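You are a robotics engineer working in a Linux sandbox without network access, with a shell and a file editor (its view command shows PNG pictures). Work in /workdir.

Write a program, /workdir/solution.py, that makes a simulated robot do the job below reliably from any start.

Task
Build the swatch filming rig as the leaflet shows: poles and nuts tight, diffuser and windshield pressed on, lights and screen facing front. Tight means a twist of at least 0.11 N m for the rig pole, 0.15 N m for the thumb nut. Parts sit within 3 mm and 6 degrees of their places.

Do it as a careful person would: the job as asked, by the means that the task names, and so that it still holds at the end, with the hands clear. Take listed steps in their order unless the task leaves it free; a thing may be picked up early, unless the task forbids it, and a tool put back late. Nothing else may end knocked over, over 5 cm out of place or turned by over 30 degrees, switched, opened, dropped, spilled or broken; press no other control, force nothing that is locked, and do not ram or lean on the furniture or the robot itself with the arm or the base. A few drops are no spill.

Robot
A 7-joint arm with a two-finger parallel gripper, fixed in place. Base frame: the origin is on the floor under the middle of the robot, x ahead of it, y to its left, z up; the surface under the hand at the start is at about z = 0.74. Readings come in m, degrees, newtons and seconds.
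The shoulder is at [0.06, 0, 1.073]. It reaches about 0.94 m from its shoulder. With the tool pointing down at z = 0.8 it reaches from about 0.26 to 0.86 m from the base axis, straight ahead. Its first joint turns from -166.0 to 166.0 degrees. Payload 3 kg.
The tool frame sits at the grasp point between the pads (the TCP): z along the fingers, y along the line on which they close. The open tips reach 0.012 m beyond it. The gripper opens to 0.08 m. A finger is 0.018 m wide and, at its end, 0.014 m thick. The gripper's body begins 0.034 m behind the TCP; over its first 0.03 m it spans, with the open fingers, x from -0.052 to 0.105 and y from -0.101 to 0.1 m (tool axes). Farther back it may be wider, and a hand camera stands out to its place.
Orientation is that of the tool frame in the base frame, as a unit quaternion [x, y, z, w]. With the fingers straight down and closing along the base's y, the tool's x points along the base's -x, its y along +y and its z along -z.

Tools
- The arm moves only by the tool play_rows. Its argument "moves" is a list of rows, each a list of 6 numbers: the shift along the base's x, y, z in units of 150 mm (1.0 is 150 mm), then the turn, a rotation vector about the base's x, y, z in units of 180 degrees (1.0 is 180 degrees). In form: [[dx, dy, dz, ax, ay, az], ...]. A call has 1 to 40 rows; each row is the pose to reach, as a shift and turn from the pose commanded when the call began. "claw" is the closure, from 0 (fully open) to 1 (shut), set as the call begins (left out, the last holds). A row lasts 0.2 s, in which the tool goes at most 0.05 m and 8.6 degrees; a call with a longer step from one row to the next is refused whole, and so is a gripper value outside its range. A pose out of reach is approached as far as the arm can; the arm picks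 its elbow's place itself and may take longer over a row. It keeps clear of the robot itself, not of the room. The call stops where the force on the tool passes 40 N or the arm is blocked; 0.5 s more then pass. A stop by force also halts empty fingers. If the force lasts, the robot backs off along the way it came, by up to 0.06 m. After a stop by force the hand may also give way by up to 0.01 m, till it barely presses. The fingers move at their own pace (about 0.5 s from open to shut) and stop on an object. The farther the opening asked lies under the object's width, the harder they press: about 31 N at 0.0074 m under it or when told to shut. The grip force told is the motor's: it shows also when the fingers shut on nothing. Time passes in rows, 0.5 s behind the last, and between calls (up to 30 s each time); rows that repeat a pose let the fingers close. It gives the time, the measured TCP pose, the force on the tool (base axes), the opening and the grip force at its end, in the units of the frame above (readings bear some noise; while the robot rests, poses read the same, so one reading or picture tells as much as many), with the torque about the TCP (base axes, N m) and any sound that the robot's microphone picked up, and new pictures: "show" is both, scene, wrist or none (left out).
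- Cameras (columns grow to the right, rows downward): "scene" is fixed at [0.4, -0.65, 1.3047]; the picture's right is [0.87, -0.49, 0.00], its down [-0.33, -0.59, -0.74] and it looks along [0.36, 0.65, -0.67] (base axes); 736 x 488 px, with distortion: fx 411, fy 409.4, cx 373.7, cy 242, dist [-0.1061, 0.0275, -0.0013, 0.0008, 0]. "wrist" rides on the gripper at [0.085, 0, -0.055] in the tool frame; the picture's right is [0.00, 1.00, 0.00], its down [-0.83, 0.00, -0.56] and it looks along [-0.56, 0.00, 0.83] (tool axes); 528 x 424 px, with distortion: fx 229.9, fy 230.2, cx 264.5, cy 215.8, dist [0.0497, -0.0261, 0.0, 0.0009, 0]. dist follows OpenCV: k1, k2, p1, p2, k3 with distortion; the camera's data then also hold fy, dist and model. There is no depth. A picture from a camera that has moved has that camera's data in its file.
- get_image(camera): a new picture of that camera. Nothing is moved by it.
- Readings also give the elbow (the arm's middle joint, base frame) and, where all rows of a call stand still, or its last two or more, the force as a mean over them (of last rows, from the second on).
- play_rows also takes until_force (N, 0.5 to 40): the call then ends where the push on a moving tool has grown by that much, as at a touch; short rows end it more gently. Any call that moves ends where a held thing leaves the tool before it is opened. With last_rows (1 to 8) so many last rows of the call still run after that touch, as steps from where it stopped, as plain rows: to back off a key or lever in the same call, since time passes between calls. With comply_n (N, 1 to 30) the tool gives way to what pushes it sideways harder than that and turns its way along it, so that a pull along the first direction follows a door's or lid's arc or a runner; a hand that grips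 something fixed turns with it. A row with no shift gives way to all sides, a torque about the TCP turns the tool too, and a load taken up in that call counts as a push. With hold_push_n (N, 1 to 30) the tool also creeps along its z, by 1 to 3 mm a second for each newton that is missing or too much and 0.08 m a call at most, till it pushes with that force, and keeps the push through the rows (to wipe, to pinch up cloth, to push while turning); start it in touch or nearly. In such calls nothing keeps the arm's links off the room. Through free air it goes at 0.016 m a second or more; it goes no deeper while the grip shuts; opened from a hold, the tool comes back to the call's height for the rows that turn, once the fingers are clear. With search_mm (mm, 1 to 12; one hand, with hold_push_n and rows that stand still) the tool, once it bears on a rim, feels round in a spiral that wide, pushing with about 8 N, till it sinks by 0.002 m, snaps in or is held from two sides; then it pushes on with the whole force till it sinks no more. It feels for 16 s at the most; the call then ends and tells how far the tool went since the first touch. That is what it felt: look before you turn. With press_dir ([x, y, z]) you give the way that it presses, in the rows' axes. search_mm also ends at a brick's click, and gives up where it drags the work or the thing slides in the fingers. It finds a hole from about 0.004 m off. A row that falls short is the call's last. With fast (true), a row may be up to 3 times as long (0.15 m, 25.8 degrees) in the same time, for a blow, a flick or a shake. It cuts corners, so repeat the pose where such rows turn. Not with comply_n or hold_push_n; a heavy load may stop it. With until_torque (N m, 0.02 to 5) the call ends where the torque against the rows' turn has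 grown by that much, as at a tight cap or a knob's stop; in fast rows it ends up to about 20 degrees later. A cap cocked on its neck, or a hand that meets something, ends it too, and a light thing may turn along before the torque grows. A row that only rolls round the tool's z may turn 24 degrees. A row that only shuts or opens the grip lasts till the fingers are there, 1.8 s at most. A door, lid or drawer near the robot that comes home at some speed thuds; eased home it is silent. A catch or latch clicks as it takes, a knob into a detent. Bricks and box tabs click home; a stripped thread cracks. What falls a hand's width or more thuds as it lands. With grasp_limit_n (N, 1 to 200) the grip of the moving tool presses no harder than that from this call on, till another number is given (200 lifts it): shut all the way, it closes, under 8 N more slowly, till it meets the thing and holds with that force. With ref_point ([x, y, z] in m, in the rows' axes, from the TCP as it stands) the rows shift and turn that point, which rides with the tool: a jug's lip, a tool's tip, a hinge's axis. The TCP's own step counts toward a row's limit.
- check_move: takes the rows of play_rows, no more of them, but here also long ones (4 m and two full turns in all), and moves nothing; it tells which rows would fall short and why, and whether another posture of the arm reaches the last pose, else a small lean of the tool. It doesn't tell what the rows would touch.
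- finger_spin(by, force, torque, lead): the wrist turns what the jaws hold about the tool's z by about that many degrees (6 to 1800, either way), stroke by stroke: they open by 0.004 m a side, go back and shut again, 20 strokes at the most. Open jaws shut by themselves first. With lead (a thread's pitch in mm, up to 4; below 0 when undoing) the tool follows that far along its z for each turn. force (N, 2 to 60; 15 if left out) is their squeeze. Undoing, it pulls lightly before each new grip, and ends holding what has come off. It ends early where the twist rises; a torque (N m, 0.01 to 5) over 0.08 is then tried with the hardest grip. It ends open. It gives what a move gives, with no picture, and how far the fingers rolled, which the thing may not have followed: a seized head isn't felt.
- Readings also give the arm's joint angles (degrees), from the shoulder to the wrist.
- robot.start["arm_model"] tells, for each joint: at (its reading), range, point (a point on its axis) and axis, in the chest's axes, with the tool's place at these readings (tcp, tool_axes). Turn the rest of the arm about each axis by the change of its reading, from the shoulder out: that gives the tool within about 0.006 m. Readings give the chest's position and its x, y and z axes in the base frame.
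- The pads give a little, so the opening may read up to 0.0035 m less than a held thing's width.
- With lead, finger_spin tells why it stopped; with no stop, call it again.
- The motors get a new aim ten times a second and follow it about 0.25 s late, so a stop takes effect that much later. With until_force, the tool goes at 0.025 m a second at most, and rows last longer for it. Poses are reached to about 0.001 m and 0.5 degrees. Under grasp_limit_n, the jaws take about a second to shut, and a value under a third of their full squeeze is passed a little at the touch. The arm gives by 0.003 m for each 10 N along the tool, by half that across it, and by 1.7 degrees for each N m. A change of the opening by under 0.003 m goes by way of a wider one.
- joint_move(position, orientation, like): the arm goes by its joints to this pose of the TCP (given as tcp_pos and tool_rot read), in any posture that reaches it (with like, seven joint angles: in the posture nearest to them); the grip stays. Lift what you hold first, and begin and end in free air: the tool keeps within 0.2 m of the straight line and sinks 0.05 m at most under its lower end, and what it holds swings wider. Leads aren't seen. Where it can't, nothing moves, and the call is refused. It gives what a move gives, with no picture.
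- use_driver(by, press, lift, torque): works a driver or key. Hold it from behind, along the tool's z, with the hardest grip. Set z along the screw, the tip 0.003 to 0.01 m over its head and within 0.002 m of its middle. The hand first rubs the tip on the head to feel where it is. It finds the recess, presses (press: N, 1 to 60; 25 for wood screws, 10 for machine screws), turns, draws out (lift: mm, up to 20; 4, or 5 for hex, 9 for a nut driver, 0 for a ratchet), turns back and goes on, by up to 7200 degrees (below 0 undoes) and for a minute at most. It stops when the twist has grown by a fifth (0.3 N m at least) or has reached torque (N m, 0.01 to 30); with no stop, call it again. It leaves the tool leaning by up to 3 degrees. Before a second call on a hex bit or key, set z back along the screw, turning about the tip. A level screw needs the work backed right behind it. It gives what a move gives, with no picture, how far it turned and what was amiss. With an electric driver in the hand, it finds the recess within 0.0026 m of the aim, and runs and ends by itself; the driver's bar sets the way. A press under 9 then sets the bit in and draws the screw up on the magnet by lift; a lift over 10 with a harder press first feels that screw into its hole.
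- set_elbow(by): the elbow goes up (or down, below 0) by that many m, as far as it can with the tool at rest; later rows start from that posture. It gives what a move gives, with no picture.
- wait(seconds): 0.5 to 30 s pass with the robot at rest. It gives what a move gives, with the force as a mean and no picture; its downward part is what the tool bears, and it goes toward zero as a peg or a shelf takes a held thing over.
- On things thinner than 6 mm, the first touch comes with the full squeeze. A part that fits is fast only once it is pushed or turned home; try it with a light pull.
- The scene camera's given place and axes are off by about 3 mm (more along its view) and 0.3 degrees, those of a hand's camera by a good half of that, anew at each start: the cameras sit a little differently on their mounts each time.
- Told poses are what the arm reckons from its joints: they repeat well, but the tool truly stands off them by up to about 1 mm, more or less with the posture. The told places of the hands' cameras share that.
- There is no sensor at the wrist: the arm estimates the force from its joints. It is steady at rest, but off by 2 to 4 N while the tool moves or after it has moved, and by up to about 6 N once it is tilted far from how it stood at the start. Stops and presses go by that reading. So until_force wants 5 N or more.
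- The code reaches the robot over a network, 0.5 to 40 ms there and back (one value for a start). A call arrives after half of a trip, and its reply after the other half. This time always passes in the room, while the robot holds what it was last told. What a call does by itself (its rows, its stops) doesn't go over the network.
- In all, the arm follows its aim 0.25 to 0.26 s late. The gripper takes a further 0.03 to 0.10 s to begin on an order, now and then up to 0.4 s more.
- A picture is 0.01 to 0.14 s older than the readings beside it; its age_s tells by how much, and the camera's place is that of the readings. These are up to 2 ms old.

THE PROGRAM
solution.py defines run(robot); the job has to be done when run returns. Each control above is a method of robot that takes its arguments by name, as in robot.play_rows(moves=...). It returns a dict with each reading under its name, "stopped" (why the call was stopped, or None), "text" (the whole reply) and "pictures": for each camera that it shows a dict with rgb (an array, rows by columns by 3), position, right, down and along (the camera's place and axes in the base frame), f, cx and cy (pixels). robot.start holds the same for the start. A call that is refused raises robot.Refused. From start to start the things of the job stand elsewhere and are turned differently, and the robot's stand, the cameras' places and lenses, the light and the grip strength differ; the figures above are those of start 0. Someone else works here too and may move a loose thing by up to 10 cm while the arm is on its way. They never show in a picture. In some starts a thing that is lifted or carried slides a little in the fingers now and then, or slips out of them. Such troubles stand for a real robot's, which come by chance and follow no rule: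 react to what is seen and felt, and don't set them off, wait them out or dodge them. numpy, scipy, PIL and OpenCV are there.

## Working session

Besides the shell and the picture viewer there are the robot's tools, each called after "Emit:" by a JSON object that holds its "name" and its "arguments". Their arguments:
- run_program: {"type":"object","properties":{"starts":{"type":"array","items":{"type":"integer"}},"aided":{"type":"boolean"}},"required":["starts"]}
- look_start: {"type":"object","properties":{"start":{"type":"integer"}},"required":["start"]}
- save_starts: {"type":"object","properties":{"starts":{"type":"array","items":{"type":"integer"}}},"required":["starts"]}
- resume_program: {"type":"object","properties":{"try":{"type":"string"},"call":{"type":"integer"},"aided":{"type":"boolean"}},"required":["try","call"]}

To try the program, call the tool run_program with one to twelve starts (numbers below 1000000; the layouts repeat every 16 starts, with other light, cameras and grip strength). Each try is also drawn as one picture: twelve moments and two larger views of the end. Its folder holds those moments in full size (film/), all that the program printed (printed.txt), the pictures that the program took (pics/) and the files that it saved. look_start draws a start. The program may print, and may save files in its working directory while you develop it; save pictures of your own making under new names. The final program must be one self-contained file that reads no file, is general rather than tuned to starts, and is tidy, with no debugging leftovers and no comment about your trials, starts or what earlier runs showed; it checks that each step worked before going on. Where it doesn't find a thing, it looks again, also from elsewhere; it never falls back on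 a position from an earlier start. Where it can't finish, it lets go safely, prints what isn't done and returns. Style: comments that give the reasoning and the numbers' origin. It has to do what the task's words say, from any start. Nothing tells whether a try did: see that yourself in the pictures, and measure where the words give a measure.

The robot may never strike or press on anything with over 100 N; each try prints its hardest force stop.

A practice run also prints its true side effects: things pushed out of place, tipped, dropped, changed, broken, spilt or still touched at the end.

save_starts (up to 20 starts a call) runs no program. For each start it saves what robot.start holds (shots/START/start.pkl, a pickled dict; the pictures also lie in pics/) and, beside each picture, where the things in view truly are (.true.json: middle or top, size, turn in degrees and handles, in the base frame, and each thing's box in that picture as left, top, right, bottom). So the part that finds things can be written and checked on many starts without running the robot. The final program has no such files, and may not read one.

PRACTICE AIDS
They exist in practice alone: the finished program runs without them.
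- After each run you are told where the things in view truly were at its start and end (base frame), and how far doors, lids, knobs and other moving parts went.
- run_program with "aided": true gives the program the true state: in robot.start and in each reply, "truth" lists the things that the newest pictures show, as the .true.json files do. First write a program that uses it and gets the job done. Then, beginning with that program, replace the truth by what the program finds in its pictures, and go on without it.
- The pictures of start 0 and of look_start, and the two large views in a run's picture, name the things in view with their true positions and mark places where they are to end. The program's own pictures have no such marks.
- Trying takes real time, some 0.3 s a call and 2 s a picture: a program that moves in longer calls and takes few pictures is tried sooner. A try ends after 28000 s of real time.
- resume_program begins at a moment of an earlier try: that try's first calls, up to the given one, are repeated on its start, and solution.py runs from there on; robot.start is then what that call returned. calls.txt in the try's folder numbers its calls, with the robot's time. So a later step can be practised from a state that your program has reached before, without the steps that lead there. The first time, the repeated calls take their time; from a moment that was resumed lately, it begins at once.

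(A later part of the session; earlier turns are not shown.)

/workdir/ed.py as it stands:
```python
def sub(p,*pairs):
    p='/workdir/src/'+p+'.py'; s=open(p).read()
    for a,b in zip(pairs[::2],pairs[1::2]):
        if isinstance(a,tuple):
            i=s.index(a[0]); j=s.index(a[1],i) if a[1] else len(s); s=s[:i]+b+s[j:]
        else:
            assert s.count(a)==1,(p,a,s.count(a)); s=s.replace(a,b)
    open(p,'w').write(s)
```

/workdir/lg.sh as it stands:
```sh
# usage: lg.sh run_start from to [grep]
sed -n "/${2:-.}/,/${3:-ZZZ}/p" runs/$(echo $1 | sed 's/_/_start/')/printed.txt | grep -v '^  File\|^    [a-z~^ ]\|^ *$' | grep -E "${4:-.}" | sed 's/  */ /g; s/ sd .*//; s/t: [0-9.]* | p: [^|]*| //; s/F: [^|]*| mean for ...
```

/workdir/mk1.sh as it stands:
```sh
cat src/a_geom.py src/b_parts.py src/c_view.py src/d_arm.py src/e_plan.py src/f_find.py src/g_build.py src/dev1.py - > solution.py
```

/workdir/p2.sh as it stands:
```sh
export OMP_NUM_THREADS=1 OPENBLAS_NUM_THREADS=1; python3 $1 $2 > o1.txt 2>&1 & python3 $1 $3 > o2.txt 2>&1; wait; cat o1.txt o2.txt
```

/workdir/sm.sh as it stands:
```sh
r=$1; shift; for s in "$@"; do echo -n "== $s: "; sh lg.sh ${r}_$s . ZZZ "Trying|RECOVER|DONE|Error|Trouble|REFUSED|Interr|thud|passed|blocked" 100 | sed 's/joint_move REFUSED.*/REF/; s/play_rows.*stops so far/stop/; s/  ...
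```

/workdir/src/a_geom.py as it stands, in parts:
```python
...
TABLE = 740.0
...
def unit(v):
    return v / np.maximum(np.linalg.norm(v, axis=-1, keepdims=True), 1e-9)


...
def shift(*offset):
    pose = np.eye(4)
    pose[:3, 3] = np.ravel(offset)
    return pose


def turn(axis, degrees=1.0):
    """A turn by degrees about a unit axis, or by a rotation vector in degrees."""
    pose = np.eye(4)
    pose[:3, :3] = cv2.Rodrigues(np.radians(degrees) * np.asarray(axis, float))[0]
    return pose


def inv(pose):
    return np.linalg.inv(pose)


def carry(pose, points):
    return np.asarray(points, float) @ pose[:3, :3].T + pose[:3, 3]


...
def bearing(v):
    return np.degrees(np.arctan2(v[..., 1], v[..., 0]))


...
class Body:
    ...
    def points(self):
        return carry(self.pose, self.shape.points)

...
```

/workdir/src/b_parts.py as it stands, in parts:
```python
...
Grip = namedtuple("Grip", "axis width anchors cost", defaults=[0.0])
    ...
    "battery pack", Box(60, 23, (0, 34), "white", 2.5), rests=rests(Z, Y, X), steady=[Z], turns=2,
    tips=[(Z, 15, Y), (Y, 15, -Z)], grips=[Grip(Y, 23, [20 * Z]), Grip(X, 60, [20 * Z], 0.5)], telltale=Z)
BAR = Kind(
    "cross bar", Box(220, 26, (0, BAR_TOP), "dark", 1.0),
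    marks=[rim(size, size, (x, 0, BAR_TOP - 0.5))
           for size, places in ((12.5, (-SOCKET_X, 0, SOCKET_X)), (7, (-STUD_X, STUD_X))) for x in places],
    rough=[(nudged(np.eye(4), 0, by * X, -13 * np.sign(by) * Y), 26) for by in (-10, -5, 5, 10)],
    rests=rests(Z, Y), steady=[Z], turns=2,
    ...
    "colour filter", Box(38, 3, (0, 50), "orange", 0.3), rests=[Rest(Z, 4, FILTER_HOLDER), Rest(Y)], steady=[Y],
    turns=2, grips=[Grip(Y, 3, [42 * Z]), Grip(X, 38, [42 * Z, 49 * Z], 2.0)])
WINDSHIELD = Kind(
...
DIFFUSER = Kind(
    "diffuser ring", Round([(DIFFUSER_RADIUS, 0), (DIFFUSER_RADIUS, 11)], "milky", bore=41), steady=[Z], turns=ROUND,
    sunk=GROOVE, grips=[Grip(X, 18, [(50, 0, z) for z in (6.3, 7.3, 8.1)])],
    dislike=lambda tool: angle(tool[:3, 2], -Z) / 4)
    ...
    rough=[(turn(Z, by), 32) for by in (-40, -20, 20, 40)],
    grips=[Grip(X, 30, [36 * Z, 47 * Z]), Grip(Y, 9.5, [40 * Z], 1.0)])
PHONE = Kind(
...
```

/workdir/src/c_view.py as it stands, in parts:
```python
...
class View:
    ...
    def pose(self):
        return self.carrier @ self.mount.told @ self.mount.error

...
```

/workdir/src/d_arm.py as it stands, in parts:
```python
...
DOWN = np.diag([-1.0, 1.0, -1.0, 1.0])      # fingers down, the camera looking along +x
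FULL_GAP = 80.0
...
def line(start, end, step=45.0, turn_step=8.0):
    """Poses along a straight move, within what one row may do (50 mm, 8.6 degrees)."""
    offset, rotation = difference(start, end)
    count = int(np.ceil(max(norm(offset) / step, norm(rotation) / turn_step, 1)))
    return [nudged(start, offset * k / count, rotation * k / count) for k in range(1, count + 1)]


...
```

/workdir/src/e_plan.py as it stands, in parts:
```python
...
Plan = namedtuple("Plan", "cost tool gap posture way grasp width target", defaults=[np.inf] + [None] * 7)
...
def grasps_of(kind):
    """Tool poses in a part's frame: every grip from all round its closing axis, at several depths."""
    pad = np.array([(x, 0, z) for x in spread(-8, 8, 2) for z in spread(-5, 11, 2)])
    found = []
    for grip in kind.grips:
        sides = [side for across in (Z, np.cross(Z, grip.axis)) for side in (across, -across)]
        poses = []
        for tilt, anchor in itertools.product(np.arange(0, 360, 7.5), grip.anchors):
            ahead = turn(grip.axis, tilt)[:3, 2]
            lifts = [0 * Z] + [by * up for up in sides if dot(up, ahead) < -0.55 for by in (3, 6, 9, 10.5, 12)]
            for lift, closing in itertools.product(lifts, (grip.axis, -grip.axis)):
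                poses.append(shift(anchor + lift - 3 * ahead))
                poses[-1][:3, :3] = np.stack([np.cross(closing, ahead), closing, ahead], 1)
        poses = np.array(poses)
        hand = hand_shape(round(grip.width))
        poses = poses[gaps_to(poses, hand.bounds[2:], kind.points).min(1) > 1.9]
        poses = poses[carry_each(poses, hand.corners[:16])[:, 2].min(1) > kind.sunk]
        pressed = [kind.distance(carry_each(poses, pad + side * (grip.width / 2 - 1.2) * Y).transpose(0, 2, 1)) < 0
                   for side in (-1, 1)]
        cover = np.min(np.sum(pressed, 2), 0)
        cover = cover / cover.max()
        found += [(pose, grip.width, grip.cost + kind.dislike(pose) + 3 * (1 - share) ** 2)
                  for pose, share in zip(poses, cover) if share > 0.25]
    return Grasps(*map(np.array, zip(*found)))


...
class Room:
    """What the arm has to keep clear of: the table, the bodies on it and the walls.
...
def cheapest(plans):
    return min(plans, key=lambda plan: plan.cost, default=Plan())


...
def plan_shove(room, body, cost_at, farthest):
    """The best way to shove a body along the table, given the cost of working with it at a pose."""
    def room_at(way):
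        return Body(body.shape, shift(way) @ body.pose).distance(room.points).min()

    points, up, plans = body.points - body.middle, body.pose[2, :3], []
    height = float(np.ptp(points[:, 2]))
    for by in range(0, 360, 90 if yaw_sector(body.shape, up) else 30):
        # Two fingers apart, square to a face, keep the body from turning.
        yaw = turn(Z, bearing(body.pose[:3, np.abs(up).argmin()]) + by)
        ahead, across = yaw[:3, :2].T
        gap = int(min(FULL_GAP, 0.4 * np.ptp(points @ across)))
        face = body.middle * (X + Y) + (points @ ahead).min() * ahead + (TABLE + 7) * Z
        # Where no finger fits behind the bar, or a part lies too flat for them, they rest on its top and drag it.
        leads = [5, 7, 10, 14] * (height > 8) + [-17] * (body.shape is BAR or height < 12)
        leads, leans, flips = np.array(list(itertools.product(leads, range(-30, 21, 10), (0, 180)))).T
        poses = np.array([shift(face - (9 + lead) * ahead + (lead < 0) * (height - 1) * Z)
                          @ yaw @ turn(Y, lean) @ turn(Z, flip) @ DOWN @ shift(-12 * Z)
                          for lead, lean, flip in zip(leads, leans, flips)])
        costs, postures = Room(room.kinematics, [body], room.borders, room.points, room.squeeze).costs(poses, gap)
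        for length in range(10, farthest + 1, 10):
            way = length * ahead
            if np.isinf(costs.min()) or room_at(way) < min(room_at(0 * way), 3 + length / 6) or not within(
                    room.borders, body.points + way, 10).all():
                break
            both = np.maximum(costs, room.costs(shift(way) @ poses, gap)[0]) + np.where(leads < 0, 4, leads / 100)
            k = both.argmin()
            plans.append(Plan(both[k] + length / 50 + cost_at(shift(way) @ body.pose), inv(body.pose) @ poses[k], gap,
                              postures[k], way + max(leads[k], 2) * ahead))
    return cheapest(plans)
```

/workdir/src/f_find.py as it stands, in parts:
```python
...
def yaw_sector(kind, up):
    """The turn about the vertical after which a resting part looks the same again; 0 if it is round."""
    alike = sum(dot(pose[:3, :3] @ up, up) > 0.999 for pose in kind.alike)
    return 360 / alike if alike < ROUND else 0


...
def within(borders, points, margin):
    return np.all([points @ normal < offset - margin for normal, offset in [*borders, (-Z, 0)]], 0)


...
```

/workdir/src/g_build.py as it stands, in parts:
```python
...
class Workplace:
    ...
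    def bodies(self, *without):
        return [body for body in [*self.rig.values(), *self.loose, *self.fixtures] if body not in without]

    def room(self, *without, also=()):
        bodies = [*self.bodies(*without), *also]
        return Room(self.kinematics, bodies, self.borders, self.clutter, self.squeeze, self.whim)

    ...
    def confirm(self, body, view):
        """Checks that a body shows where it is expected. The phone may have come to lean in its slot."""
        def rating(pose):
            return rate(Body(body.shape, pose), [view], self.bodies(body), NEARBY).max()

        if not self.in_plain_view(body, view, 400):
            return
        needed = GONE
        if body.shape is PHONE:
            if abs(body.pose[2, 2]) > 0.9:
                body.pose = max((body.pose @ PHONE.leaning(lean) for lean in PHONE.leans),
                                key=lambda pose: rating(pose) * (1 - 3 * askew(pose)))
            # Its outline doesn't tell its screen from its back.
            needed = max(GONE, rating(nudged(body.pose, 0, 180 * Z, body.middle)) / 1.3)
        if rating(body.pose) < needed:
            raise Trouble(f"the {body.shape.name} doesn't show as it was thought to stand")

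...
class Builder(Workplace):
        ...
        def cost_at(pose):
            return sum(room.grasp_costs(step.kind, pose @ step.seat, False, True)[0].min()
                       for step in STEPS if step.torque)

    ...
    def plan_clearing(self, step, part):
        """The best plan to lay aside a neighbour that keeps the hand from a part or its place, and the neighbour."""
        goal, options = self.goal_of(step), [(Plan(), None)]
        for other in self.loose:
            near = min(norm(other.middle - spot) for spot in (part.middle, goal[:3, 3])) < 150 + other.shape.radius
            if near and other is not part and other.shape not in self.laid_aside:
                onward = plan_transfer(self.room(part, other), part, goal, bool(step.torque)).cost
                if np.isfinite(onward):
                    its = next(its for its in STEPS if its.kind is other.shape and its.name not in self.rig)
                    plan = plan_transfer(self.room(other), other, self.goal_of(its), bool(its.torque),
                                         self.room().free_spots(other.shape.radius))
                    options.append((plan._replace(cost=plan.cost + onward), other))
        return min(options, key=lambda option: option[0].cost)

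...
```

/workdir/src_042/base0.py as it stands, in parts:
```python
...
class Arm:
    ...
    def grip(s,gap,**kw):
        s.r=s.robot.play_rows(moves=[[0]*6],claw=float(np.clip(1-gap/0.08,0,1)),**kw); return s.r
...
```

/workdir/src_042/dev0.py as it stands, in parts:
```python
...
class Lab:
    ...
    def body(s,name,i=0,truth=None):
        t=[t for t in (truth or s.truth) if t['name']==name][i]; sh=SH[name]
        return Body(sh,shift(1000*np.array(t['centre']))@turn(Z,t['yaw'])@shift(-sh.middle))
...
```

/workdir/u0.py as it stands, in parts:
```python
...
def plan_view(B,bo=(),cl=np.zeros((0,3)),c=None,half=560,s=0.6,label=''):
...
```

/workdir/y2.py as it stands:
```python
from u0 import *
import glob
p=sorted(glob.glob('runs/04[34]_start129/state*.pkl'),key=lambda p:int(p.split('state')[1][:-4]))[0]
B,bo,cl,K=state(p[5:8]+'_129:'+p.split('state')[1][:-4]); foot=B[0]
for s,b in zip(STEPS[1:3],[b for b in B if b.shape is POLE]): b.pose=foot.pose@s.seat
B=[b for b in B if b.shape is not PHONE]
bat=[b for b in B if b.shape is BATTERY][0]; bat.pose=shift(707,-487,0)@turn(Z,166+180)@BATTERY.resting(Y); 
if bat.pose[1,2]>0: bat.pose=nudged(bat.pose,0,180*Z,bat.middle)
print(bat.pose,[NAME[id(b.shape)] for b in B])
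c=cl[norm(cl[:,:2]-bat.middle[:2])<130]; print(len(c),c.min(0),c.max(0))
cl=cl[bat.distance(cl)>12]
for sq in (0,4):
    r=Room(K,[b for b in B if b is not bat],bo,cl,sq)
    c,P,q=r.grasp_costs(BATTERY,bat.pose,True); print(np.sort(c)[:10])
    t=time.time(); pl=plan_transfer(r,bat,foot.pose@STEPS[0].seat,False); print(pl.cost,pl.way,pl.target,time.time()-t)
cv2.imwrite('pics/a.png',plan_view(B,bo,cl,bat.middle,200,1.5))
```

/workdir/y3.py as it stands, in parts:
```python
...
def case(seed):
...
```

```bash
cd /workdir && pkill -f y3.py; sort -k2,3 o1.txt o2.txt | sed 's/\[.*\]//' | cut -c1-100; grep -h "slipped" runs/04*/printed.txt | sort | uniq -c | sort -rn; ls runs | grep -c '^04'
```

```text
108 battery pack  650  !! 14s
123 battery pack  865  phon 6.2> batt 3.1 27s
23 battery pack  477  batt 0.0 2s
27 battery pack  817  phon 4.5> batt 1.4 27s
34 battery pack  731  batt 0.5 1s
110 colour filter  778  !! 13s
115 colour filter  662  !! 10s
12 colour filter  815  phon 48.9> filt 45.0S filt 13.3S !! 33s
19 colour filter  666  !! 18s
105 cross bar  769  bar 12.6 8s
116 cross bar  576  bar 0.3 3s
121 cross bar  738  bar 5.6 6s
38 cross bar  685  bar 13.3S bar 8.2 47s
0 diffuser ring  792  diff 2.1 4s
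2 diffuser ring  736  diff 2.1 4s
3 diffuser ring  651  diff 2.0 4s
1 fill light  598  fill 7.9 1s
102 fill light  593  fill 3.5 2s
111 fill light  502  fill 22.5> fill 0.2 36s
125 fill light  640  fill 2.2 2s
6 fill light  557  micr 18.9> fill 15.8 51s
104 foam windshield  536  wind 0.0 11s
128 foam windshield  522  wind 5.7S wind 2.0 23s
28 foam windshield  649  wind 2.2 7s
5 foam windshield  619  wind 1.7 6s
103 microphone  613  micr 7.3 41s
106 microphone  458  micr 5.0 5s
109 microphone  425  micr 6.4> micr 2.6 24s
127 microphone  541  micr 5.0 38s
129 microphone  649  micr 5.5 44s
16 microphone  506  micr 4.7 7s
25 microphone  391  micr 5.4 22s
31 microphone  540  micr 6.7> micr 3.5 44s
7 phone  593  phon 3.8 2s
15 phone  752  phon 11.5> phon 1.7 16s
39 phone  610  phon 9.2> phon 1.7 9s
107 rig pole  502  pole 10.5> pole 5.1> pole 0.0 38s
11 rig pole  471  pole 8.4> pole 5.1> pole 0.0 38s
112 rig pole  464  pole 5.8> pole 0.1 25s
114 rig pole  656  pole 5.1> pole 0.0 31s
117 rig pole  575  pole 5.3> pole 0.0 26s
14 rig pole  418  pole 8.0> pole 0.0 20s
30 rig pole  395  pole 5.3> pole 0.0 22s
35 rig pole  452  pole 12.0S pole 12.6> pole 5.4 33s
37 rig pole  635  pole 6.4> pole 0.0 23s
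10 ring light  704  ring 8.9 2s
100 ring light  593  ring 4.8 2s
130 ring light  750  ring 4.9 1s
17 ring light  569  ring 13.2> ring 8.9 11s
22 ring light  657  ring 12.4 4s
4 ring light  638  ring 4.7 2s
8 ring light  651  ring 14.0> ring 8.3 9s
122 shutter remote  670  !! 5s
124 shutter remote  833  !! 9s
13 shutter remote  675  remo 4.7 2s
18 shutter remote  622  remo 19.5> remo 15.1> remo 3.1 26s
20 shutter remote  626  remo 8.9> remo 4.3 8s
26 shutter remote  856  !! 8s
32 shutter remote  811  remo 12.3> remo 3.9 8s
33 shutter remote  683  !! 9s
101 thumb nut  573  nut 7.5> nut 4.5> nut 0.4 16s
113 thumb nut  561  nut 0.4 2s
118 thumb nut  570  nut 18.2> nut 4.5> nut 0.4 24s
119 thumb nut  612  nut 4.7S nut 5.1> nut 0.4 27s
120 thumb nut  551  nut 9.0> nut 5.1> nut 0.4 23s
126 thumb nut  699  nut 15.1> nut 4.7> nut 0.4 18s
21 thumb nut  576  nut 0.4 3s
24 thumb nut  440  nut 0.9 3s
36 thumb nut  575  nut 8.5 2s
9 thumb nut  506  nut 7.6> nut 4.5> nut 0.4 15s
      5 Trying again: the rig pole slipped out of the grip.
      4 Trying again: the battery pack slipped out of the grip.
      3 Trying again: the diffuser ring slipped out of the grip.
      2 Trying again: the ring light slipped out of the grip.
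      1 Trying again: the thumb nut slipped out of the grip.
      1 Trying again: the microphone slipped out of the grip.
      1 Trying again: the fill light slipped out of the grip.
      1 Trying again: the cross bar slipped out of the grip.
      1 Trying again: the colour filter slipped out of the grip.
34
```

```bash
cd /workdir && cat > y4.py <<'E'
from y3 import *
ims=[]
for s in map(int,sys.argv[1:]):
    b,st,part,up=case(s); im=plan_view(b.bodies(part),b.borders,b.clutter,part.middle,160,1.2,f'{s} {st.kind.name}')
    c=part.middle
    for p in part.points: cv2.circle(im,(int((c[1]-p[1]+160)*1.2),int((c[0]-p[0]+160)*1.2)),1,(0,150,0),-1)
    u=unit(b.kinematics.shoulder[:2]-c[:2]); cv2.line(im,(192,192),(int(192-150*u[1]),int(192-150*u[0])),(0,200,200))
    ims.append(cv2.copyMakeBorder(im,1,1,1,1,0))
while len(ims)%3: ims.append(ims[0]*0)
cv2.imwrite('pics/a.png',np.vstack([np.hstack(ims[i:i+3]) for i in range(0,len(ims),3)]))
E
python3 y4.py 12 19 110 115 26 33 122 124 108
```

```text
(no output)
```

View /workdir/pics/a.png

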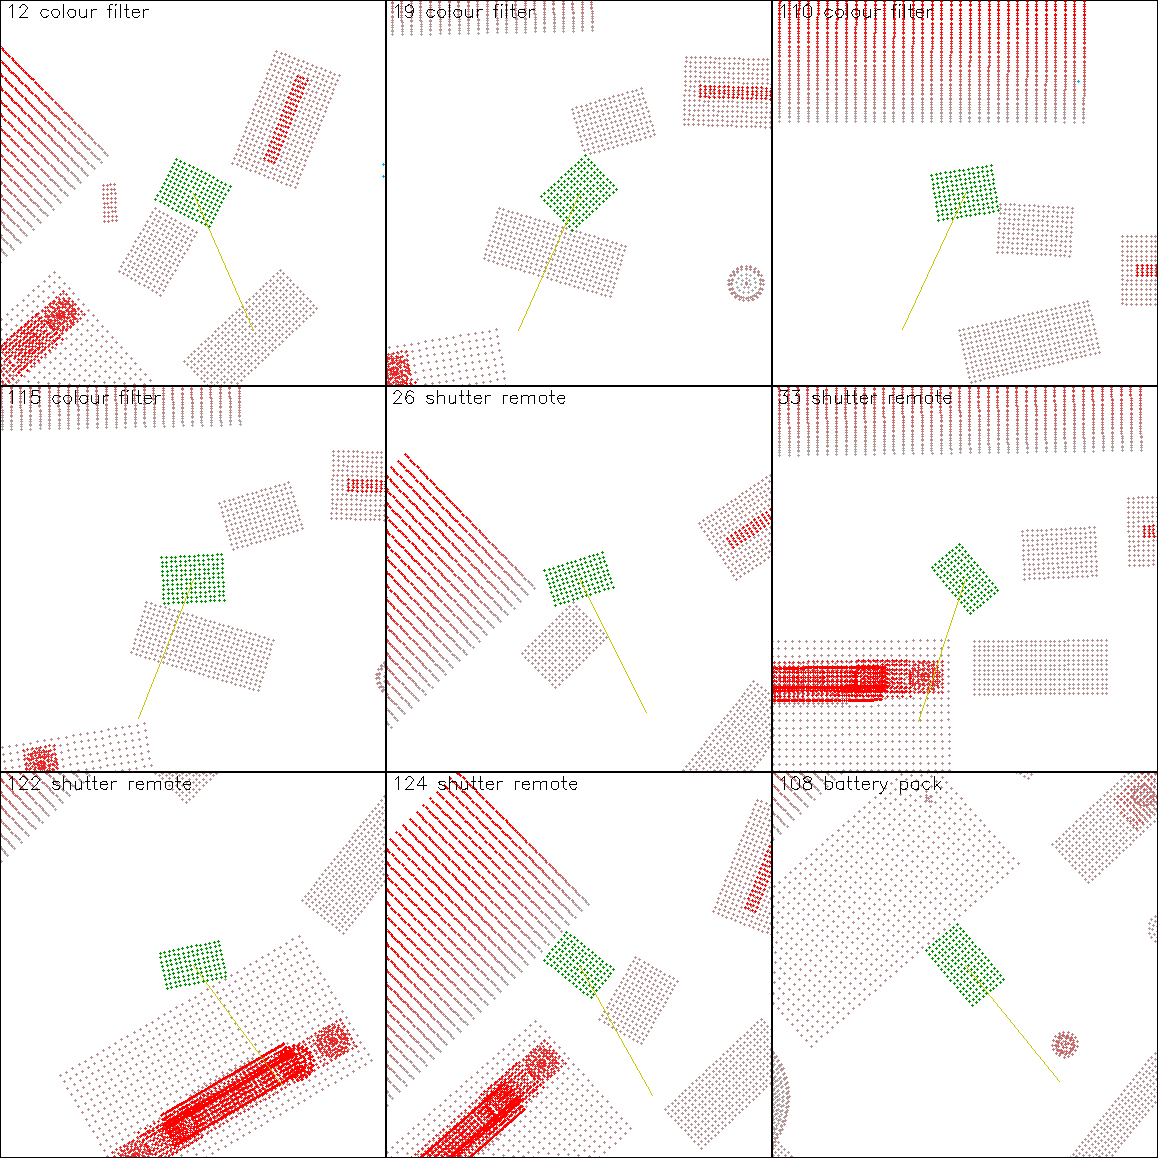

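```bash
cd /workdir && cp -r src src_045 && cat > e1.py <<'E'
from ed import sub
sub('b_parts','''grips=[Grip(Y, 23, [20 * Z]), Grip(X, 60, [20 * Z], 0.5)], telltale=Z)''','''telltale=Z,
    grips=[Grip(Y, 23, [20 * Z]), Grip(X, 60, [20 * Z], 0.5), Grip(Z, 34, [(x, 0, 17) for x in (-15, 0, 15)], 1.0)])''',
'''Grip(X, 38, [42 * Z, 49 * Z], 2.0)])''','''Grip(X, 38, [42 * Z, 49 * Z], 2.0), Grip(X, 38, [25 * Z, 6 * Z], 4.0),
                    Grip(Z, 50, [(x, 0, 25) for x in (-13, 0, 13)], 4.0)])''',
'''Grip(Y, 9.5, [40 * Z], 1.0)])''','''Grip(Y, 9.5, [40 * Z], 1.0), Grip(X, 30, [10 * Z], 4.0),
           Grip(Z, 50, [25 * Z], 4.0)])''')
sub('e_plan','''        sides = [side for across in (Z, np.cross(Z, grip.axis)) for side in (across, -across)]
''','''        square = Y if grip.axis[2] else Z
        sides = [side for across in (square, np.cross(square, grip.axis)) for side in (across, -across)]
''','ahead = turn(grip.axis, tilt)[:3, 2]','ahead = carry(turn(grip.axis, tilt), square)',
('    points, up, plans = body.points - body.middle',None),
'''    points, up, plans = body.points - body.middle, body.pose[2, :3], []
    height, over = float(np.ptp(points[:, 2])), body.middle * (X + Y) + (TABLE + 7) * Z
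    with_body = Room(room.kinematics, [body], room.borders, room.points, room.squeeze)
    for by in range(0, 360, 30):
        yaw = turn(Z, bearing(body.pose[:3, np.abs(up).argmin()]) + by)
        ahead, across = yaw[:3, :2].T
        gap, face = int(min(FULL_GAP, 0.4 * np.ptp(points @ across))), over + (points @ ahead).min() * ahead
        # Two fingers apart, square to a face, keep the body from turning. Each stand has a lead before that face.
        square = by % 90 == 0 or not yaw_sector(body.shape, up)
        stands = [(lead, face - (9 + lead) * ahead, flip) for lead in (5, 7, 10, 14) for flip in (0, 180)
                  if square and height > 8]
        # Where no finger fits behind a part, or it lies too flat for them, they rest on its top and drag it.
        if body.shape is BAR and square:
            stands += [(0, face + 8 * ahead + (height - 1) * Z, flip) for flip in (0, 180)]
        elif height < 12:
            stands += [(0, over + height * Z, flip) for flip in range(0, 360, 30) if body.shape is not DIFFUSER]
        if not stands:
            continue
        leads, poses = map(np.array, zip(*[
            (lead, shift(tips) @ yaw @ turn(Z, flip) @ turn(Y, lean) @ DOWN @ shift(-12 * Z))
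            for lead, tips, flip in stands for lean in range(-30, 31, 10) if not lead or lean * (1 - flip / 90) < 25]))
        costs, postures = with_body.costs(poses, gap)
        leads, poses, postures, costs = (column[np.isfinite(costs)] for column in (leads, poses, postures, costs))
        for length in range(10, farthest + 1, 10):
            way = length * ahead
            if not len(poses) or room_at(way) < min(room_at(0 * way), 3 + length / 6) or not within(
                    room.borders, body.points + way, 10).all():
                break
            both = np.maximum(costs, room.costs(shift(way) @ poses, gap)[0]) + np.where(leads, leads / 100, 4)
            k = both.argmin()
            if both[k] + length / 50 < cheapest(plans).cost:
                plans.append(Plan(both[k] + length / 50 + cost_at(shift(way) @ body.pose), inv(body.pose) @ poses[k],
                                  gap, postures[k], way + max(leads[k], 2) * ahead))
    return cheapest(plans)
''')
E
PYTHONPATH=. python3 e1.py; timeout 570 sh p2.sh y3.py "12 19 110 115 38" "26 33 122 124 108 128 35"; python3 y2.py | tail -4
```

```text
12 colour filter [0. 1. 0.] 815  phon 19.0> filt 15.0S filt 35.1> filt 23.1 74s
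19 colour filter [0. 1. 0.] 666  filt 12.0S filt 9.0 20s
110 colour filter [0. 1. 0.] 778  filt 21.5> filt 9.5 15s
115 colour filter [0. 1. 0.] 662  filt 20.9> filt 9.0 14s
38 cross bar [0. 0. 1.] 685  bar 13.3S bar 8.2 36s
26 shutter remote [0. 1. 0.] 856  !! 20s
33 shutter remote [0. 1. 0.] 683  remo 29.2S remo 28.5> remo 7.1 27s
122 shutter remote [0. 1. 0.] 670  remo 21.9qS remo 23.3> remo 14.0> remo 2.0 37s
124 shutter remote [0. 1. 0.] 833  remo 49.5S !! 26s
108 battery pack [0. 1. 0.] 650  batt 9.6> batt 5.6> batt 0.5 27s
128 foam windshield [1. 0. 0.] 522  wind 5.7S wind 2.0 22s
35 rig pole [1. 0. 0.] 452  pole 12.0S pole 12.6> pole 5.4 25s
17.058819015683376 None [[  0.5    0.    -0.87 574.72]
 [ -0.87   0.    -0.5  268.5 ]
 [  0.     1.     0.   751.5 ]
 [  0.     0.     0.     1.  ]] 8.610622644424438
```

```bash
cd /workdir && cat > e1.py <<'E'
from ed import sub
sub('e_plan',('        # Two fingers apart, square','        costs, postures = with_body'),
'''        # Two fingers apart, square to a face, keep the body from turning. They start a lead away from it.
        square = by % 90 == 0 or not yaw_sector(body.shape, up)
        stands = [(lead, shift(face - (9 + lead) * ahead) @ yaw @ turn(Y, lean) @ turn(Z, flip))
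                  for lead, lean, flip in itertools.product((5, 7, 10, 14), range(-30, 21, 10), (0, 180))
                  if square and height > 8]
        # Where no finger fits behind a part, or it lies too flat for them, they rest on its top and drag it.
        if height < 12 or body.shape is BAR and square:
            top, step = (face + 8 * ahead, 180) if body.shape in (BAR, DIFFUSER) else (over, 30)
            stands += [(0, shift(top + (height - 0.5) * Z) @ yaw @ turn(Z, twist) @ turn(Y, lean))
                       for twist in range(0, 360, step) for lean in range(-30, 31, 10)]
        leads = np.array([lead for lead, _ in stands])
        poses = np.reshape([tips for _, tips in stands], (-1, 4, 4)) @ DOWN @ shift(-12 * Z)
''')
E
PYTHONPATH=. python3 e1.py; timeout 570 sh p2.sh y3.py "19 38" "33 128"; cat x_drop.py; cat v6.py | head -30
```

```text
19 colour filter [0. 1. 0.] 666  filt 12.0S filt 9.0 26s
38 cross bar [0. 0. 1.] 685  bar 13.3S bar 8.2 39s
33 shutter remote [0. 1. 0.] 683  remo 29.3S remo 28.5> remo 7.1 31s
128 foam windshield [1. 0. 0.] 522  wind 5.7S wind 2.0 23s
PATIENCE=60
def HOOK(b):
    rng=np.random.default_rng(int(abs(b.foot.middle[0])*1000)); done=set(); P=dict(default=.45); P.update(DROPS)
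    _pick=b.pick
    def pick(part,plan):
        _pick(part,plan); k=part.shape.name
        if k not in done and rng.random()<P.get(k,P['default']):
            way=unit((b.foot.middle-part.middle)*(X+Y))*rng.uniform(0,30); up=rng.uniform(0,50)
            b.arm.move_by(up*Z); print('DROP',k,b.robot.n,round(up),way.round()); done.add(k)
            b.arm.play([shift(way*(i+1)/2+10*(i+1)*Z)@b.arm.aim for i in range(2)],gap=min(b.width+25,80)); b.arm.stay(2,gap=0); b.check()
        done.add(k)
    b.pick=pick
    _rec=b.recover; count=Counter()
    def recover():
        count[len(b.rig)]+=1
        if count[len(b.rig)]>3:
            k=b.kind_now; count[len(b.rig)]=0; print('SKIP',k.name)
            if k in (POLE,BAR): raise KeyboardInterrupt
            gone={k,{MICROPHONE:WINDSHIELD,FILL_LIGHT:FILTER,RING_LIGHT:DIFFUSER}.get(k)}
            STEPS[:]=[s for s in STEPS if s.kind not in gone or s.name in b.rig]
        _rec()
    b.recover=recover
    _adv=b.advance
    def advance(steps): b.kind_now=steps[0].kind; _adv(steps)
    b.advance=advance
    _sight=b.sight
    def sight(kind,*a,**k):
        b.stations=b.stations[:max(0,4-len(b.views)//4)]
        try: return _sight(kind,*a,**k)
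        except Trouble: b.kind_now=kind; count[len(b.rig)]+=3; raise
    b.sight=sight
DROPS={'rig pole':.3,'cross bar':.2,'ring light':.3,'diffuser ring':.3,'colour filter':.7,'phone':.7,'shutter remote':.7}
# offline: random displacements of one part; args seed:layouts
from u0 import *
exec(open('src/g_build.py').read(),G)
def builder(i,first):
    B,bo,cl,K=built(i,first); b=G['Builder'].__new__(G['Builder']); foot=B[0]
    b.kinematics,b.borders,b.clutter,b.squeeze,b.laid_aside,b.whim=K,bo,cl,0,[],0*Z
    b.rig={'foot':foot}; done=[x for x in B if hasattr(x,'done')]
    for s in STEPS[:first]: b.rig[s.name]=min([x for x in done if x.shape is s.kind],key=lambda x:norm(x.pose-foot.pose@s.seat).sum())
    kinds=[s.kind for s in STEPS]; b.loose=[x for x in B if x.shape in kinds and x not in done]; b.fixtures=[x for x in B[1:] if x.shape not in kinds]
    b.take_stock=lambda *a:None
    if i==3: b.surveyed=False; b.move_rig(shift(6,-37,0)@foot.pose)
    return b
def case(i,first,seed):
    b=builder(i,first); s=STEPS[first]; R=np.random.default_rng([i,first,seed])
    part=[x for x in b.loose if x.shape is s.kind][0]
    if part.points[:,2].min()>TABLE+2: return None,None
    others=np.concatenate([x.points for x in b.bodies(part)]+[b.clutter]); T=KDTree(others[:,:2])
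    for _ in range(200):
        way=R.uniform(30,100)*turn(Z,R.uniform(0,360))[:3,0]; P=part.points+way
        if T.query(P[:,:2])[0].min()>8 and within(b.borders,P,15).all() and norm((part.middle+way)[:2])<max(880,norm(part.middle[:2])): part.pose=shift(way)@part.pose; return b,way
    return None,None
def play(b,first):
    out=''; panel=PANELS[PANEL_OF[STEPS[first].name]]
    for _ in range(10):
        left=[s for s in panel if s.name not in b.rig]
        if STEPS[first].name in b.rig: return out
        try: p,s,part=b.plan_next(left)
        except Trouble as e: return out+' !!'
        out+=' %s %.1f'%(NAME[id(part.shape)][:4].lower(),p.cost)+('r' if p.grasp is not None and not np.allclose(p.grasp,p.tool) else '')+'q'*(b.squeeze//2)+'/%.0f'%angle((part.pose@p.tool)[:3,2],-Z)
        if p.way is not None: part.pose=(shift(p.way-5*unit(p.way))@part.pose if p.target is None else p.target); out+='S'
```

```bash
cd /workdir && (cat x_drop.py; echo "DROPS={'default':0.1,'rig pole':0,'cross bar':0,'ring light':0,'battery pack':1,'colour filter':1,'shutter remote':1}") | sh mk1.sh
```

```text
(no output)
```

Emit:
{"name": "run_program", "arguments": {"starts": [145,151,131,140,138,142], "aided": true}}

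```text
start 145: the program ran to its end; ended at 2481 s after 1095 calls; force stops 0; side effects: none; picture: runs/046_start145/film.png
truly, at the start (base frame, m): rig foot middle [0.599, -0.083, 0.756], turned -89.0 degrees; cross bar middle [0.731, -0.121, 0.748], turned -86.0 degrees; ring light middle [0.665, 0.115, 0.749], turned -90.0 degrees; microphone middle [0.533, -0.49, 0.774], turned -82.0 degrees; fill light middle [0.635, -0.303, 0.781], turned -90.0 degrees; colour filter middle [0.73, -0.29, 0.769], turned -88.0 degrees; shutter remote middle [0.784, -0.25, 0.765], turned 83.0 degrees; battery pack middle [0.722, -0.557, 0.757], turned -176.0 degrees; phone middle [0.749, -0.398, 0.819], turned -89.0 degrees; rig pole middle [0.434, 0.168, 0.789], turned -68.0 degrees; rig pole middle [0.524, 0.274, 0.789], turned -66.0 degrees; thumb nut middle [0.439, -0.257, 0.747], turned -107.0 degrees; thumb nut middle [0.534, -0.243, 0.747], turned -77.0 degrees; diffuser ring middle [0.728, 0.282, 0.745], turned 23.0 degrees; foam windshield middle [0.671, -0.377, 0.757], turned -133.0 degrees; parts block middle [0.636, -0.275, 0.749], turned -90.0 degrees
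truly, at the end (base frame, m): rig foot middle [0.598, -0.083, 0.756], turned -90.0 degrees; cross bar middle [0.627, -0.082, 0.847], turned -90.0 degrees; ring light middle [0.626, -0.082, 0.948], turned -90.0 degrees; microphone middle [0.627, -0.023, 0.877], turned 89.0 degrees; fill light middle [0.627, -0.142, 0.878], turned -90.0 degrees; colour filter middle [0.781, -0.288, 0.742], turned -76.0 degrees; shutter remote middle [0.569, -0.163, 0.773], turned 91.0 degrees; battery pack middle [0.722, -0.557, 0.757], turned -176.0 degrees; phone middle [0.558, -0.082, 0.819], turned -90.0 degrees; rig pole middle [0.627, 0.012, 0.814], turned -49.0 degrees; rig pole middle [0.628, -0.178, 0.814], turned -64.0 degrees; thumb nut middle [0.627, 0.012, 0.863], turned -179.0 degrees; thumb nut middle [0.628, -0.178, 0.863], turned 89.0 degrees; diffuser ring middle [0.614, -0.082, 0.99], turned -90.0 degrees; foam windshield middle [0.627, -0.023, 0.905], turned 45.0 degrees

start 151: the program ran to its end; ended at 2148 s after 914 calls; force stops 0; side effects: none; picture: runs/046_start151/film.png
truly, at the start (base frame, m): rig foot middle [0.445, 0.379, 0.756], turned 82.0 degrees; cross bar middle [0.617, 0.5, 0.748], turned -59.0 degrees; ring light middle [0.416, 0.643, 0.749], turned -45.0 degrees; microphone middle [0.607, 0.293, 0.75], turned -46.0 degrees; fill light middle [0.693, 0.303, 0.781], turned -40.0 degrees; colour filter middle [0.721, 0.379, 0.769], turned -52.0 degrees; shutter remote middle [0.894, 0.23, 0.765], turned 178.0 degrees; battery pack middle [0.555, 0.177, 0.757], turned -55.0 degrees; phone middle [0.826, 0.331, 0.819], turned -49.0 degrees; rig pole middle [0.178, 0.498, 0.789], turned -11.0 degrees; rig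 pole middle [0.292, 0.524, 0.789], turned -22.0 degrees; thumb nut middle [0.61, 0.263, 0.747], turned -34.0 degrees; thumb nut middle [0.664, 0.226, 0.747], turned -74.0 degrees; diffuser ring middle [0.328, 0.787, 0.745], turned -7.0 degrees; foam windshield middle [0.722, 0.196, 0.757], turned -46.0 degrees
truly, at the end (base frame, m): rig foot middle [0.444, 0.379, 0.756], turned 82.0 degrees; cross bar middle [0.415, 0.383, 0.847], turned 82.0 degrees; ring light middle [0.416, 0.383, 0.948], turned 83.0 degrees; microphone middle [0.407, 0.324, 0.877], turned 85.0 degrees; fill light middle [0.424, 0.443, 0.878], turned 83.0 degrees; colour filter middle [0.434, 0.442, 0.901], turned -97.0 degrees; shutter remote middle [0.889, 0.274, 0.745], turned 68.0 degrees; battery pack middle [0.424, 0.383, 0.769], turned 83.0 degrees; phone middle [0.484, 0.374, 0.819], turned 82.0 degrees; rig pole middle [0.402, 0.289, 0.814], turned 150.0 degrees; rig pole middle [0.427, 0.478, 0.814], turned 71.0 degrees; thumb nut middle [0.427, 0.478, 0.863], turned -8.0 degrees; thumb nut middle [0.402, 0.289, 0.863], turned 44.0 degrees; diffuser ring middle [0.428, 0.381, 0.99], turned 83.0 degrees; foam windshield middle [0.407, 0.324, 0.905], turned -23.0 degrees

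start 131: the program ran to its end; ended at 1929 s after 758 calls; force stops 6, the hardest at 40 N; side effects: none; picture: runs/046_start131/film.png
truly, at the start (base frame, m): rig foot middle [0.427, -0.122, 0.756], turned 9.0 degrees; cross bar middle [0.705, -0.122, 0.748], turned -97.0 degrees; ring light middle [0.662, 0.095, 0.749], turned -92.0 degrees; microphone middle [0.806, -0.313, 0.774], turned -13.0 degrees; fill light middle [0.611, -0.273, 0.781], turned -106.0 degrees; colour filter middle [0.729, -0.296, 0.769], turned -75.0 degrees; shutter remote middle [0.68, -0.552, 0.765], turned -6.0 degrees; battery pack middle [0.546, -0.552, 0.757], turned -92.0 degrees; phone middle [0.753, -0.406, 0.819], turned -92.0 degrees; rig pole middle [0.512, 0.228, 0.789], turned -59.0 degrees; rig pole middle [0.493, 0.175, 0.789], turned -129.0 degrees; thumb nut middle [0.54, -0.29, 0.747], turned -106.0 degrees; thumb nut middle [0.452, -0.317, 0.747], turned -90.0 degrees; diffuser ring middle [0.695, 0.269, 0.745], turned 17.0 degrees; foam windshield middle [0.595, -0.406, 0.757], turned -80.0 degrees
truly, at the end (base frame, m): rig foot middle [0.438, -0.189, 0.756], turned 10.0 degrees; cross bar middle [0.432, -0.159, 0.847], turned 10.0 degrees; ring light middle [0.381, -0.46, 0.749], turned 120.0 degrees; microphone middle [0.373, -0.17, 0.877], turned 4.0 degrees; fill light middle [0.492, -0.15, 0.878], turned 10.0 degrees; colour filter middle [0.769, -0.288, 0.751], turned -75.0 degrees; shutter remote middle [0.68, -0.552, 0.765], turned -6.0 degrees; battery pack middle [0.435, -0.17, 0.769], turned 9.0 degrees; phone middle [0.753, -0.406, 0.819], turned -92.0 degrees; rig pole middle [0.527, -0.144, 0.814], turned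 -180.0 degrees; rig pole middle [0.34, -0.175, 0.814], turned -59.0 degrees; thumb nut middle [0.527, -0.144, 0.863], turned 9.0 degrees; thumb nut middle [0.34, -0.175, 0.863], turned -63.0 degrees; diffuser ring middle [0.695, 0.269, 0.745], turned 17.0 degrees; foam windshield middle [0.373, -0.17, 0.905], turned 6.0 degrees; blue lipstick middle [0.568, -0.65, 0.77], turned -90.0 degrees

start 140: the program ran to its end; ended at 2574 s after 1091 calls; force stops 0; side effects: none; picture: runs/046_start140/film.png
truly, at the start (base frame, m): rig foot middle [0.62, 0.491, 0.756], turned -48.0 degrees; cross bar middle [0.454, 0.264, 0.748], turned 141.0 degrees; ring light middle [0.425, 0.587, 0.749], turned -45.0 degrees; microphone middle [0.499, 0.326, 0.774], turned -16.0 degrees; fill light middle [0.706, 0.26, 0.781], turned -47.0 degrees; colour filter middle [0.756, 0.358, 0.769], turned -31.0 degrees; shutter remote middle [0.797, 0.398, 0.765], turned -177.0 degrees; battery pack middle [0.585, 0.34, 0.757], turned -38.0 degrees; phone middle [0.867, 0.251, 0.819], turned -21.0 degrees; rig pole middle [0.291, 0.541, 0.789], turned -29.0 degrees; rig pole middle [0.237, 0.499, 0.789], turned -75.0 degrees; thumb nut middle [0.596, 0.243, 0.747], turned -34.0 degrees; thumb nut middle [0.639, 0.137, 0.747], turned -10.0 degrees; diffuser ring middle [0.223, 0.662, 0.745], turned 173.0 degrees; foam windshield middle [0.685, 0.107, 0.757], turned -31.0 degrees; parts block middle [0.688, 0.281, 0.749], turned -47.0 degrees
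truly, at the end (base frame, m): rig foot middle [0.618, 0.491, 0.756], turned -48.0 degrees; cross bar middle [0.64, 0.512, 0.847], turned -47.0 degrees; ring light middle [0.639, 0.511, 0.948], turned -47.0 degrees; microphone middle [0.599, 0.555, 0.877], turned -53.0 degrees; fill light middle [0.68, 0.467, 0.878], turned -47.0 degrees; colour filter middle [0.781, 0.281, 0.742], turned 158.0 degrees; shutter remote middle [0.767, 0.416, 0.745], turned -57.0 degrees; battery pack middle [0.633, 0.504, 0.769], turned -47.0 degrees; phone middle [0.588, 0.463, 0.819], turned -48.0 degrees; rig pole middle [0.705, 0.441, 0.814], turned -10.0 degrees; rig pole middle [0.576, 0.581, 0.814], turned -73.0 degrees; thumb nut middle [0.576, 0.581, 0.863], turned 174.0 degrees; thumb nut middle [0.705, 0.441, 0.863], turned 17.0 degrees; diffuser ring middle [0.63, 0.502, 0.99], turned 133.0 degrees; foam windshield middle [0.599, 0.555, 0.905], turned 116.0 degrees

start 138: the program ran to its end; ended at 1751 s after 776 calls; force stops 0; side effects: none; picture: runs/046_start138/film.png
truly, at the start (base frame, m): rig foot middle [0.512, 0.378, 0.756], turned 120.0 degrees; cross bar middle [0.621, 0.494, 0.748], turned -37.0 degrees; ring light middle [0.453, 0.61, 0.749], turned -45.0 degrees; microphone middle [0.376, 0.317, 0.774], turned -62.0 degrees; fill light middle [0.701, 0.238, 0.781], turned -38.0 degrees; colour filter middle [0.766, 0.397, 0.769], turned -45.0 degrees; shutter remote middle [0.824, 0.322, 0.765], turned -4.0 degrees; battery pack middle [0.806, 0.031, 0.757], turned 57.0 degrees; phone middle [0.872, 0.228, 0.819], turned -57.0 degrees; rig pole middle [0.362, 0.487, 0.789], turned -68.0 degrees; rig pole middle [0.232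, 0.563, 0.789], turned -49.0 degrees; thumb nut middle [0.52, 0.175, 0.747], turned -40.0 degrees; thumb nut middle [0.574, 0.159, 0.747], turned -42.0 degrees; diffuser ring middle [0.355, 0.737, 0.745], turned -26.0 degrees; foam windshield middle [0.636, 0.199, 0.757], turned -52.0 degrees
truly, at the end (base frame, m): rig foot middle [0.511, 0.378, 0.756], turned 121.0 degrees; cross bar middle [0.487, 0.362, 0.847], turned -59.0 degrees; ring light middle [0.487, 0.363, 0.948], turned 120.0 degrees; microphone middle [0.517, 0.311, 0.877], turned 29.0 degrees; fill light middle [0.457, 0.415, 0.878], turned 121.0 degrees; colour filter middle [0.466, 0.421, 0.901], turned 121.0 degrees; shutter remote middle [0.497, 0.463, 0.773], turned -59.0 degrees; battery pack middle [0.495, 0.369, 0.769], turned -59.0 degrees; phone middle [0.546, 0.399, 0.819], turned 120.0 degrees; rig pole middle [0.534, 0.281, 0.814], turned 82.0 degrees; rig pole middle [0.437, 0.445, 0.814], turned 72.0 degrees; thumb nut middle [0.437, 0.445, 0.863], turned -22.0 degrees; thumb nut middle [0.534, 0.281, 0.863], turned 108.0 degrees; diffuser ring middle [0.498, 0.37, 0.99], turned -60.0 degrees; foam windshield middle [0.517, 0.311, 0.905], turned 39.0 degrees

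start 142: the program ran to its end; ended at 2219 s after 971 calls; force stops 0; side effects: none; picture: runs/046_start142/film.png
truly, at the start (base frame, m): rig foot middle [0.457, -0.201, 0.756], turned -123.0 degrees; cross bar middle [0.783, -0.191, 0.748], turned -93.0 degrees; ring light middle [0.694, 0.015, 0.749], turned -87.0 degrees; microphone middle [0.663, -0.186, 0.774], turned -147.0 degrees; fill light middle [0.649, -0.407, 0.781], turned -77.0 degrees; colour filter middle [0.737, -0.385, 0.769], turned -93.0 degrees; shutter remote middle [0.689, -0.609, 0.765], turned 51.0 degrees; battery pack middle [0.706, -0.271, 0.757], turned 66.0 degrees; phone middle [0.702, -0.506, 0.819], turned -91.0 degrees; rig pole middle [0.465, 0.032, 0.789], turned -114.0 degrees; rig pole middle [0.55, 0.162, 0.789], turned -104.0 degrees; thumb nut middle [0.48, -0.376, 0.747], turned -95.0 degrees; thumb nut middle [0.558, -0.463, 0.747], turned -84.0 degrees; diffuser ring middle [0.761, 0.19, 0.745], turned -61.0 degrees; foam windshield middle [0.501, -0.484, 0.757], turned -96.0 degrees; parts block middle [0.643, -0.379, 0.749], turned -77.0 degrees
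truly, at the end (base frame, m): rig foot middle [0.461, -0.201, 0.756], turned -123.0 degrees; cross bar middle [0.486, -0.217, 0.847], turned -124.0 degrees; ring light middle [0.486, -0.216, 0.948], turned -124.0 degrees; microphone middle [0.519, -0.168, 0.877], turned 145.0 degrees; fill light middle [0.452, -0.267, 0.878], turned -123.0 degrees; colour filter middle [0.772, -0.506, 0.742], turned -113.0 degrees; shutter remote middle [0.391, -0.252, 0.773], turned 57.0 degrees; battery pack middle [0.478, -0.213, 0.769], turned -123.0 degrees; phone middle [0.427, -0.179, 0.819], turned -123.0 degrees; rig pole middle [0.538, -0.138, 0.814], turned 128.0 degrees; rig pole middle [0.434, -0.297, 0.814], turned 78.0 degrees; thumb nut middle [0.434, -0.297, 0.863], turned 142.0 degrees; thumb nut middle [0.538, -0.138, 0.863], turned 79.0 degrees; diffuser ring middle [0.475, -0.209, 0.99], turned 56.0 degrees; foam windshield middle [0.519, -0.168, 0.905], turned -25.0 degrees
```

```bash
cd /workdir && for s in 145 151 131 140 138 142; do echo -n "== $s: "; sh lg.sh 046_$s . ZZZ "Trying|RECOVER|DONE|Error|Trouble|REFUSED|Interr|passed|blocked|DROP|SKIP" 100 | sed 's/joint_move REFUSED.*/REF/; s/play_rows.*stops so far/stop/; s/ as it was thought to stand//; s/ or its place//; s/ out of the grip//; s/ \[.*//' | tr '\n' ';' | sed 's/Trying again: the //g; s/.;RECOVER//g' | cut -c1-1300; echo; done
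```

```text
== 145: hand can't get at the battery pack 134;DROP battery pack 191 17;battery pack slipped 193;hand can't get at the battery pack 264;hand can't get at the battery pack.;SKIP battery pac 288;DROP microphone 505 40;microphone slipped 507;DROP colour filter 586 46;colour filter slipped 588;DROP foam windshield 632 23;foam windshield slipped 634;DROP shutter remote 718 41;shutter remote slipped 720;hand can't get at the colour filter 758;hand can't get at the colour filter 784;hand can't get at the colour filter.;SKIP colour filte 808;DROP diffuser ring 892 25;diffuser ring slipped 894; ! 936 REF; ! 939 REF;DONE 1095 08:31:39;

== 151: DROP battery pack 69 32;battery pack slipped 71;rig pole slipped 176;microphone can't be placed as it is held 420;DROP colour filter 522 1;colour filter slipped 524;DROP shutter remote 721 24;shutter remote slipped 723;hand can't get at the shutter remote 802;hand can't get at the shutter remote 835;hand can't get at the shutter remote 860;hand can't get at the shutter remote.;SKIP shutter remot 886;DONE 914 08:30:27;

== 131:  ! 62 stop: 1, the hardest at 40 N | row 34: the ; ! 63 stop: 2, the hardest at 40 N | row 5: the ;DROP battery pack 97 36;battery pack slipped 99; ! 127 stop: 3, the hardest at 40 N | row 17: th; ! 128 stop: 4, the hardest at 40 N | row 6: th; ! 129 stop: 5, the hardest at 40 N | row 19: th; ! 130 stop: 6, the hardest at 40 N | row 5: the ;cross bar doesn't show 263;DROP colour filter 542 50;colour filter slipped 544;hand can't get at the colour filter 623;hand can't get at the colour filter 651;hand can't get at the colour filter 679;hand can't get at the colour filter.;SKIP colour filte 706;left pole isn't in its place 724;rig pole is nowhere to be seen.;SKIP rig pole;KeyboardInterrupt;

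== 140: DROP battery pack 71 30;battery pack slipped 73;DROP colour filter 388 20;colour filter slipped 390;hand can't get at the colour filter 554;hand can't get at the colour filter 594;hand can't get at the colour filter 641;hand can't get at the colour filter.;SKIP colour filte 683; ! 793 REF;DROP shutter remote 843 30;shutter remote slipped 845;hand can't get at the shutter remote 990;hand can't get at the shutter remote 1020;hand can't get at the shutter remote 1052;hand can't get at the shutter remote.;SKIP shutter remot 1073;DONE 1091 08:35:48;

== 138: DROP battery pack 72 39;battery pack slipped 74;DROP colour filter 407 7;colour filter slipped 409;DROP shutter remote 628 40;shutter remote slipped 630;DONE 776 08:21:40;

== 142: DROP battery pack 68 45;battery pack slipped 70;DROP colour filter 432 25;colour filter slipped 434;DROP shutter remote 648 36;shutter remote slipped 650;hand can't get at the colour filter 683;hand can't get at the colour filter 706;hand can't get at the colour filter.;SKIP colour filte 732;DONE 971 08:30:50;
```

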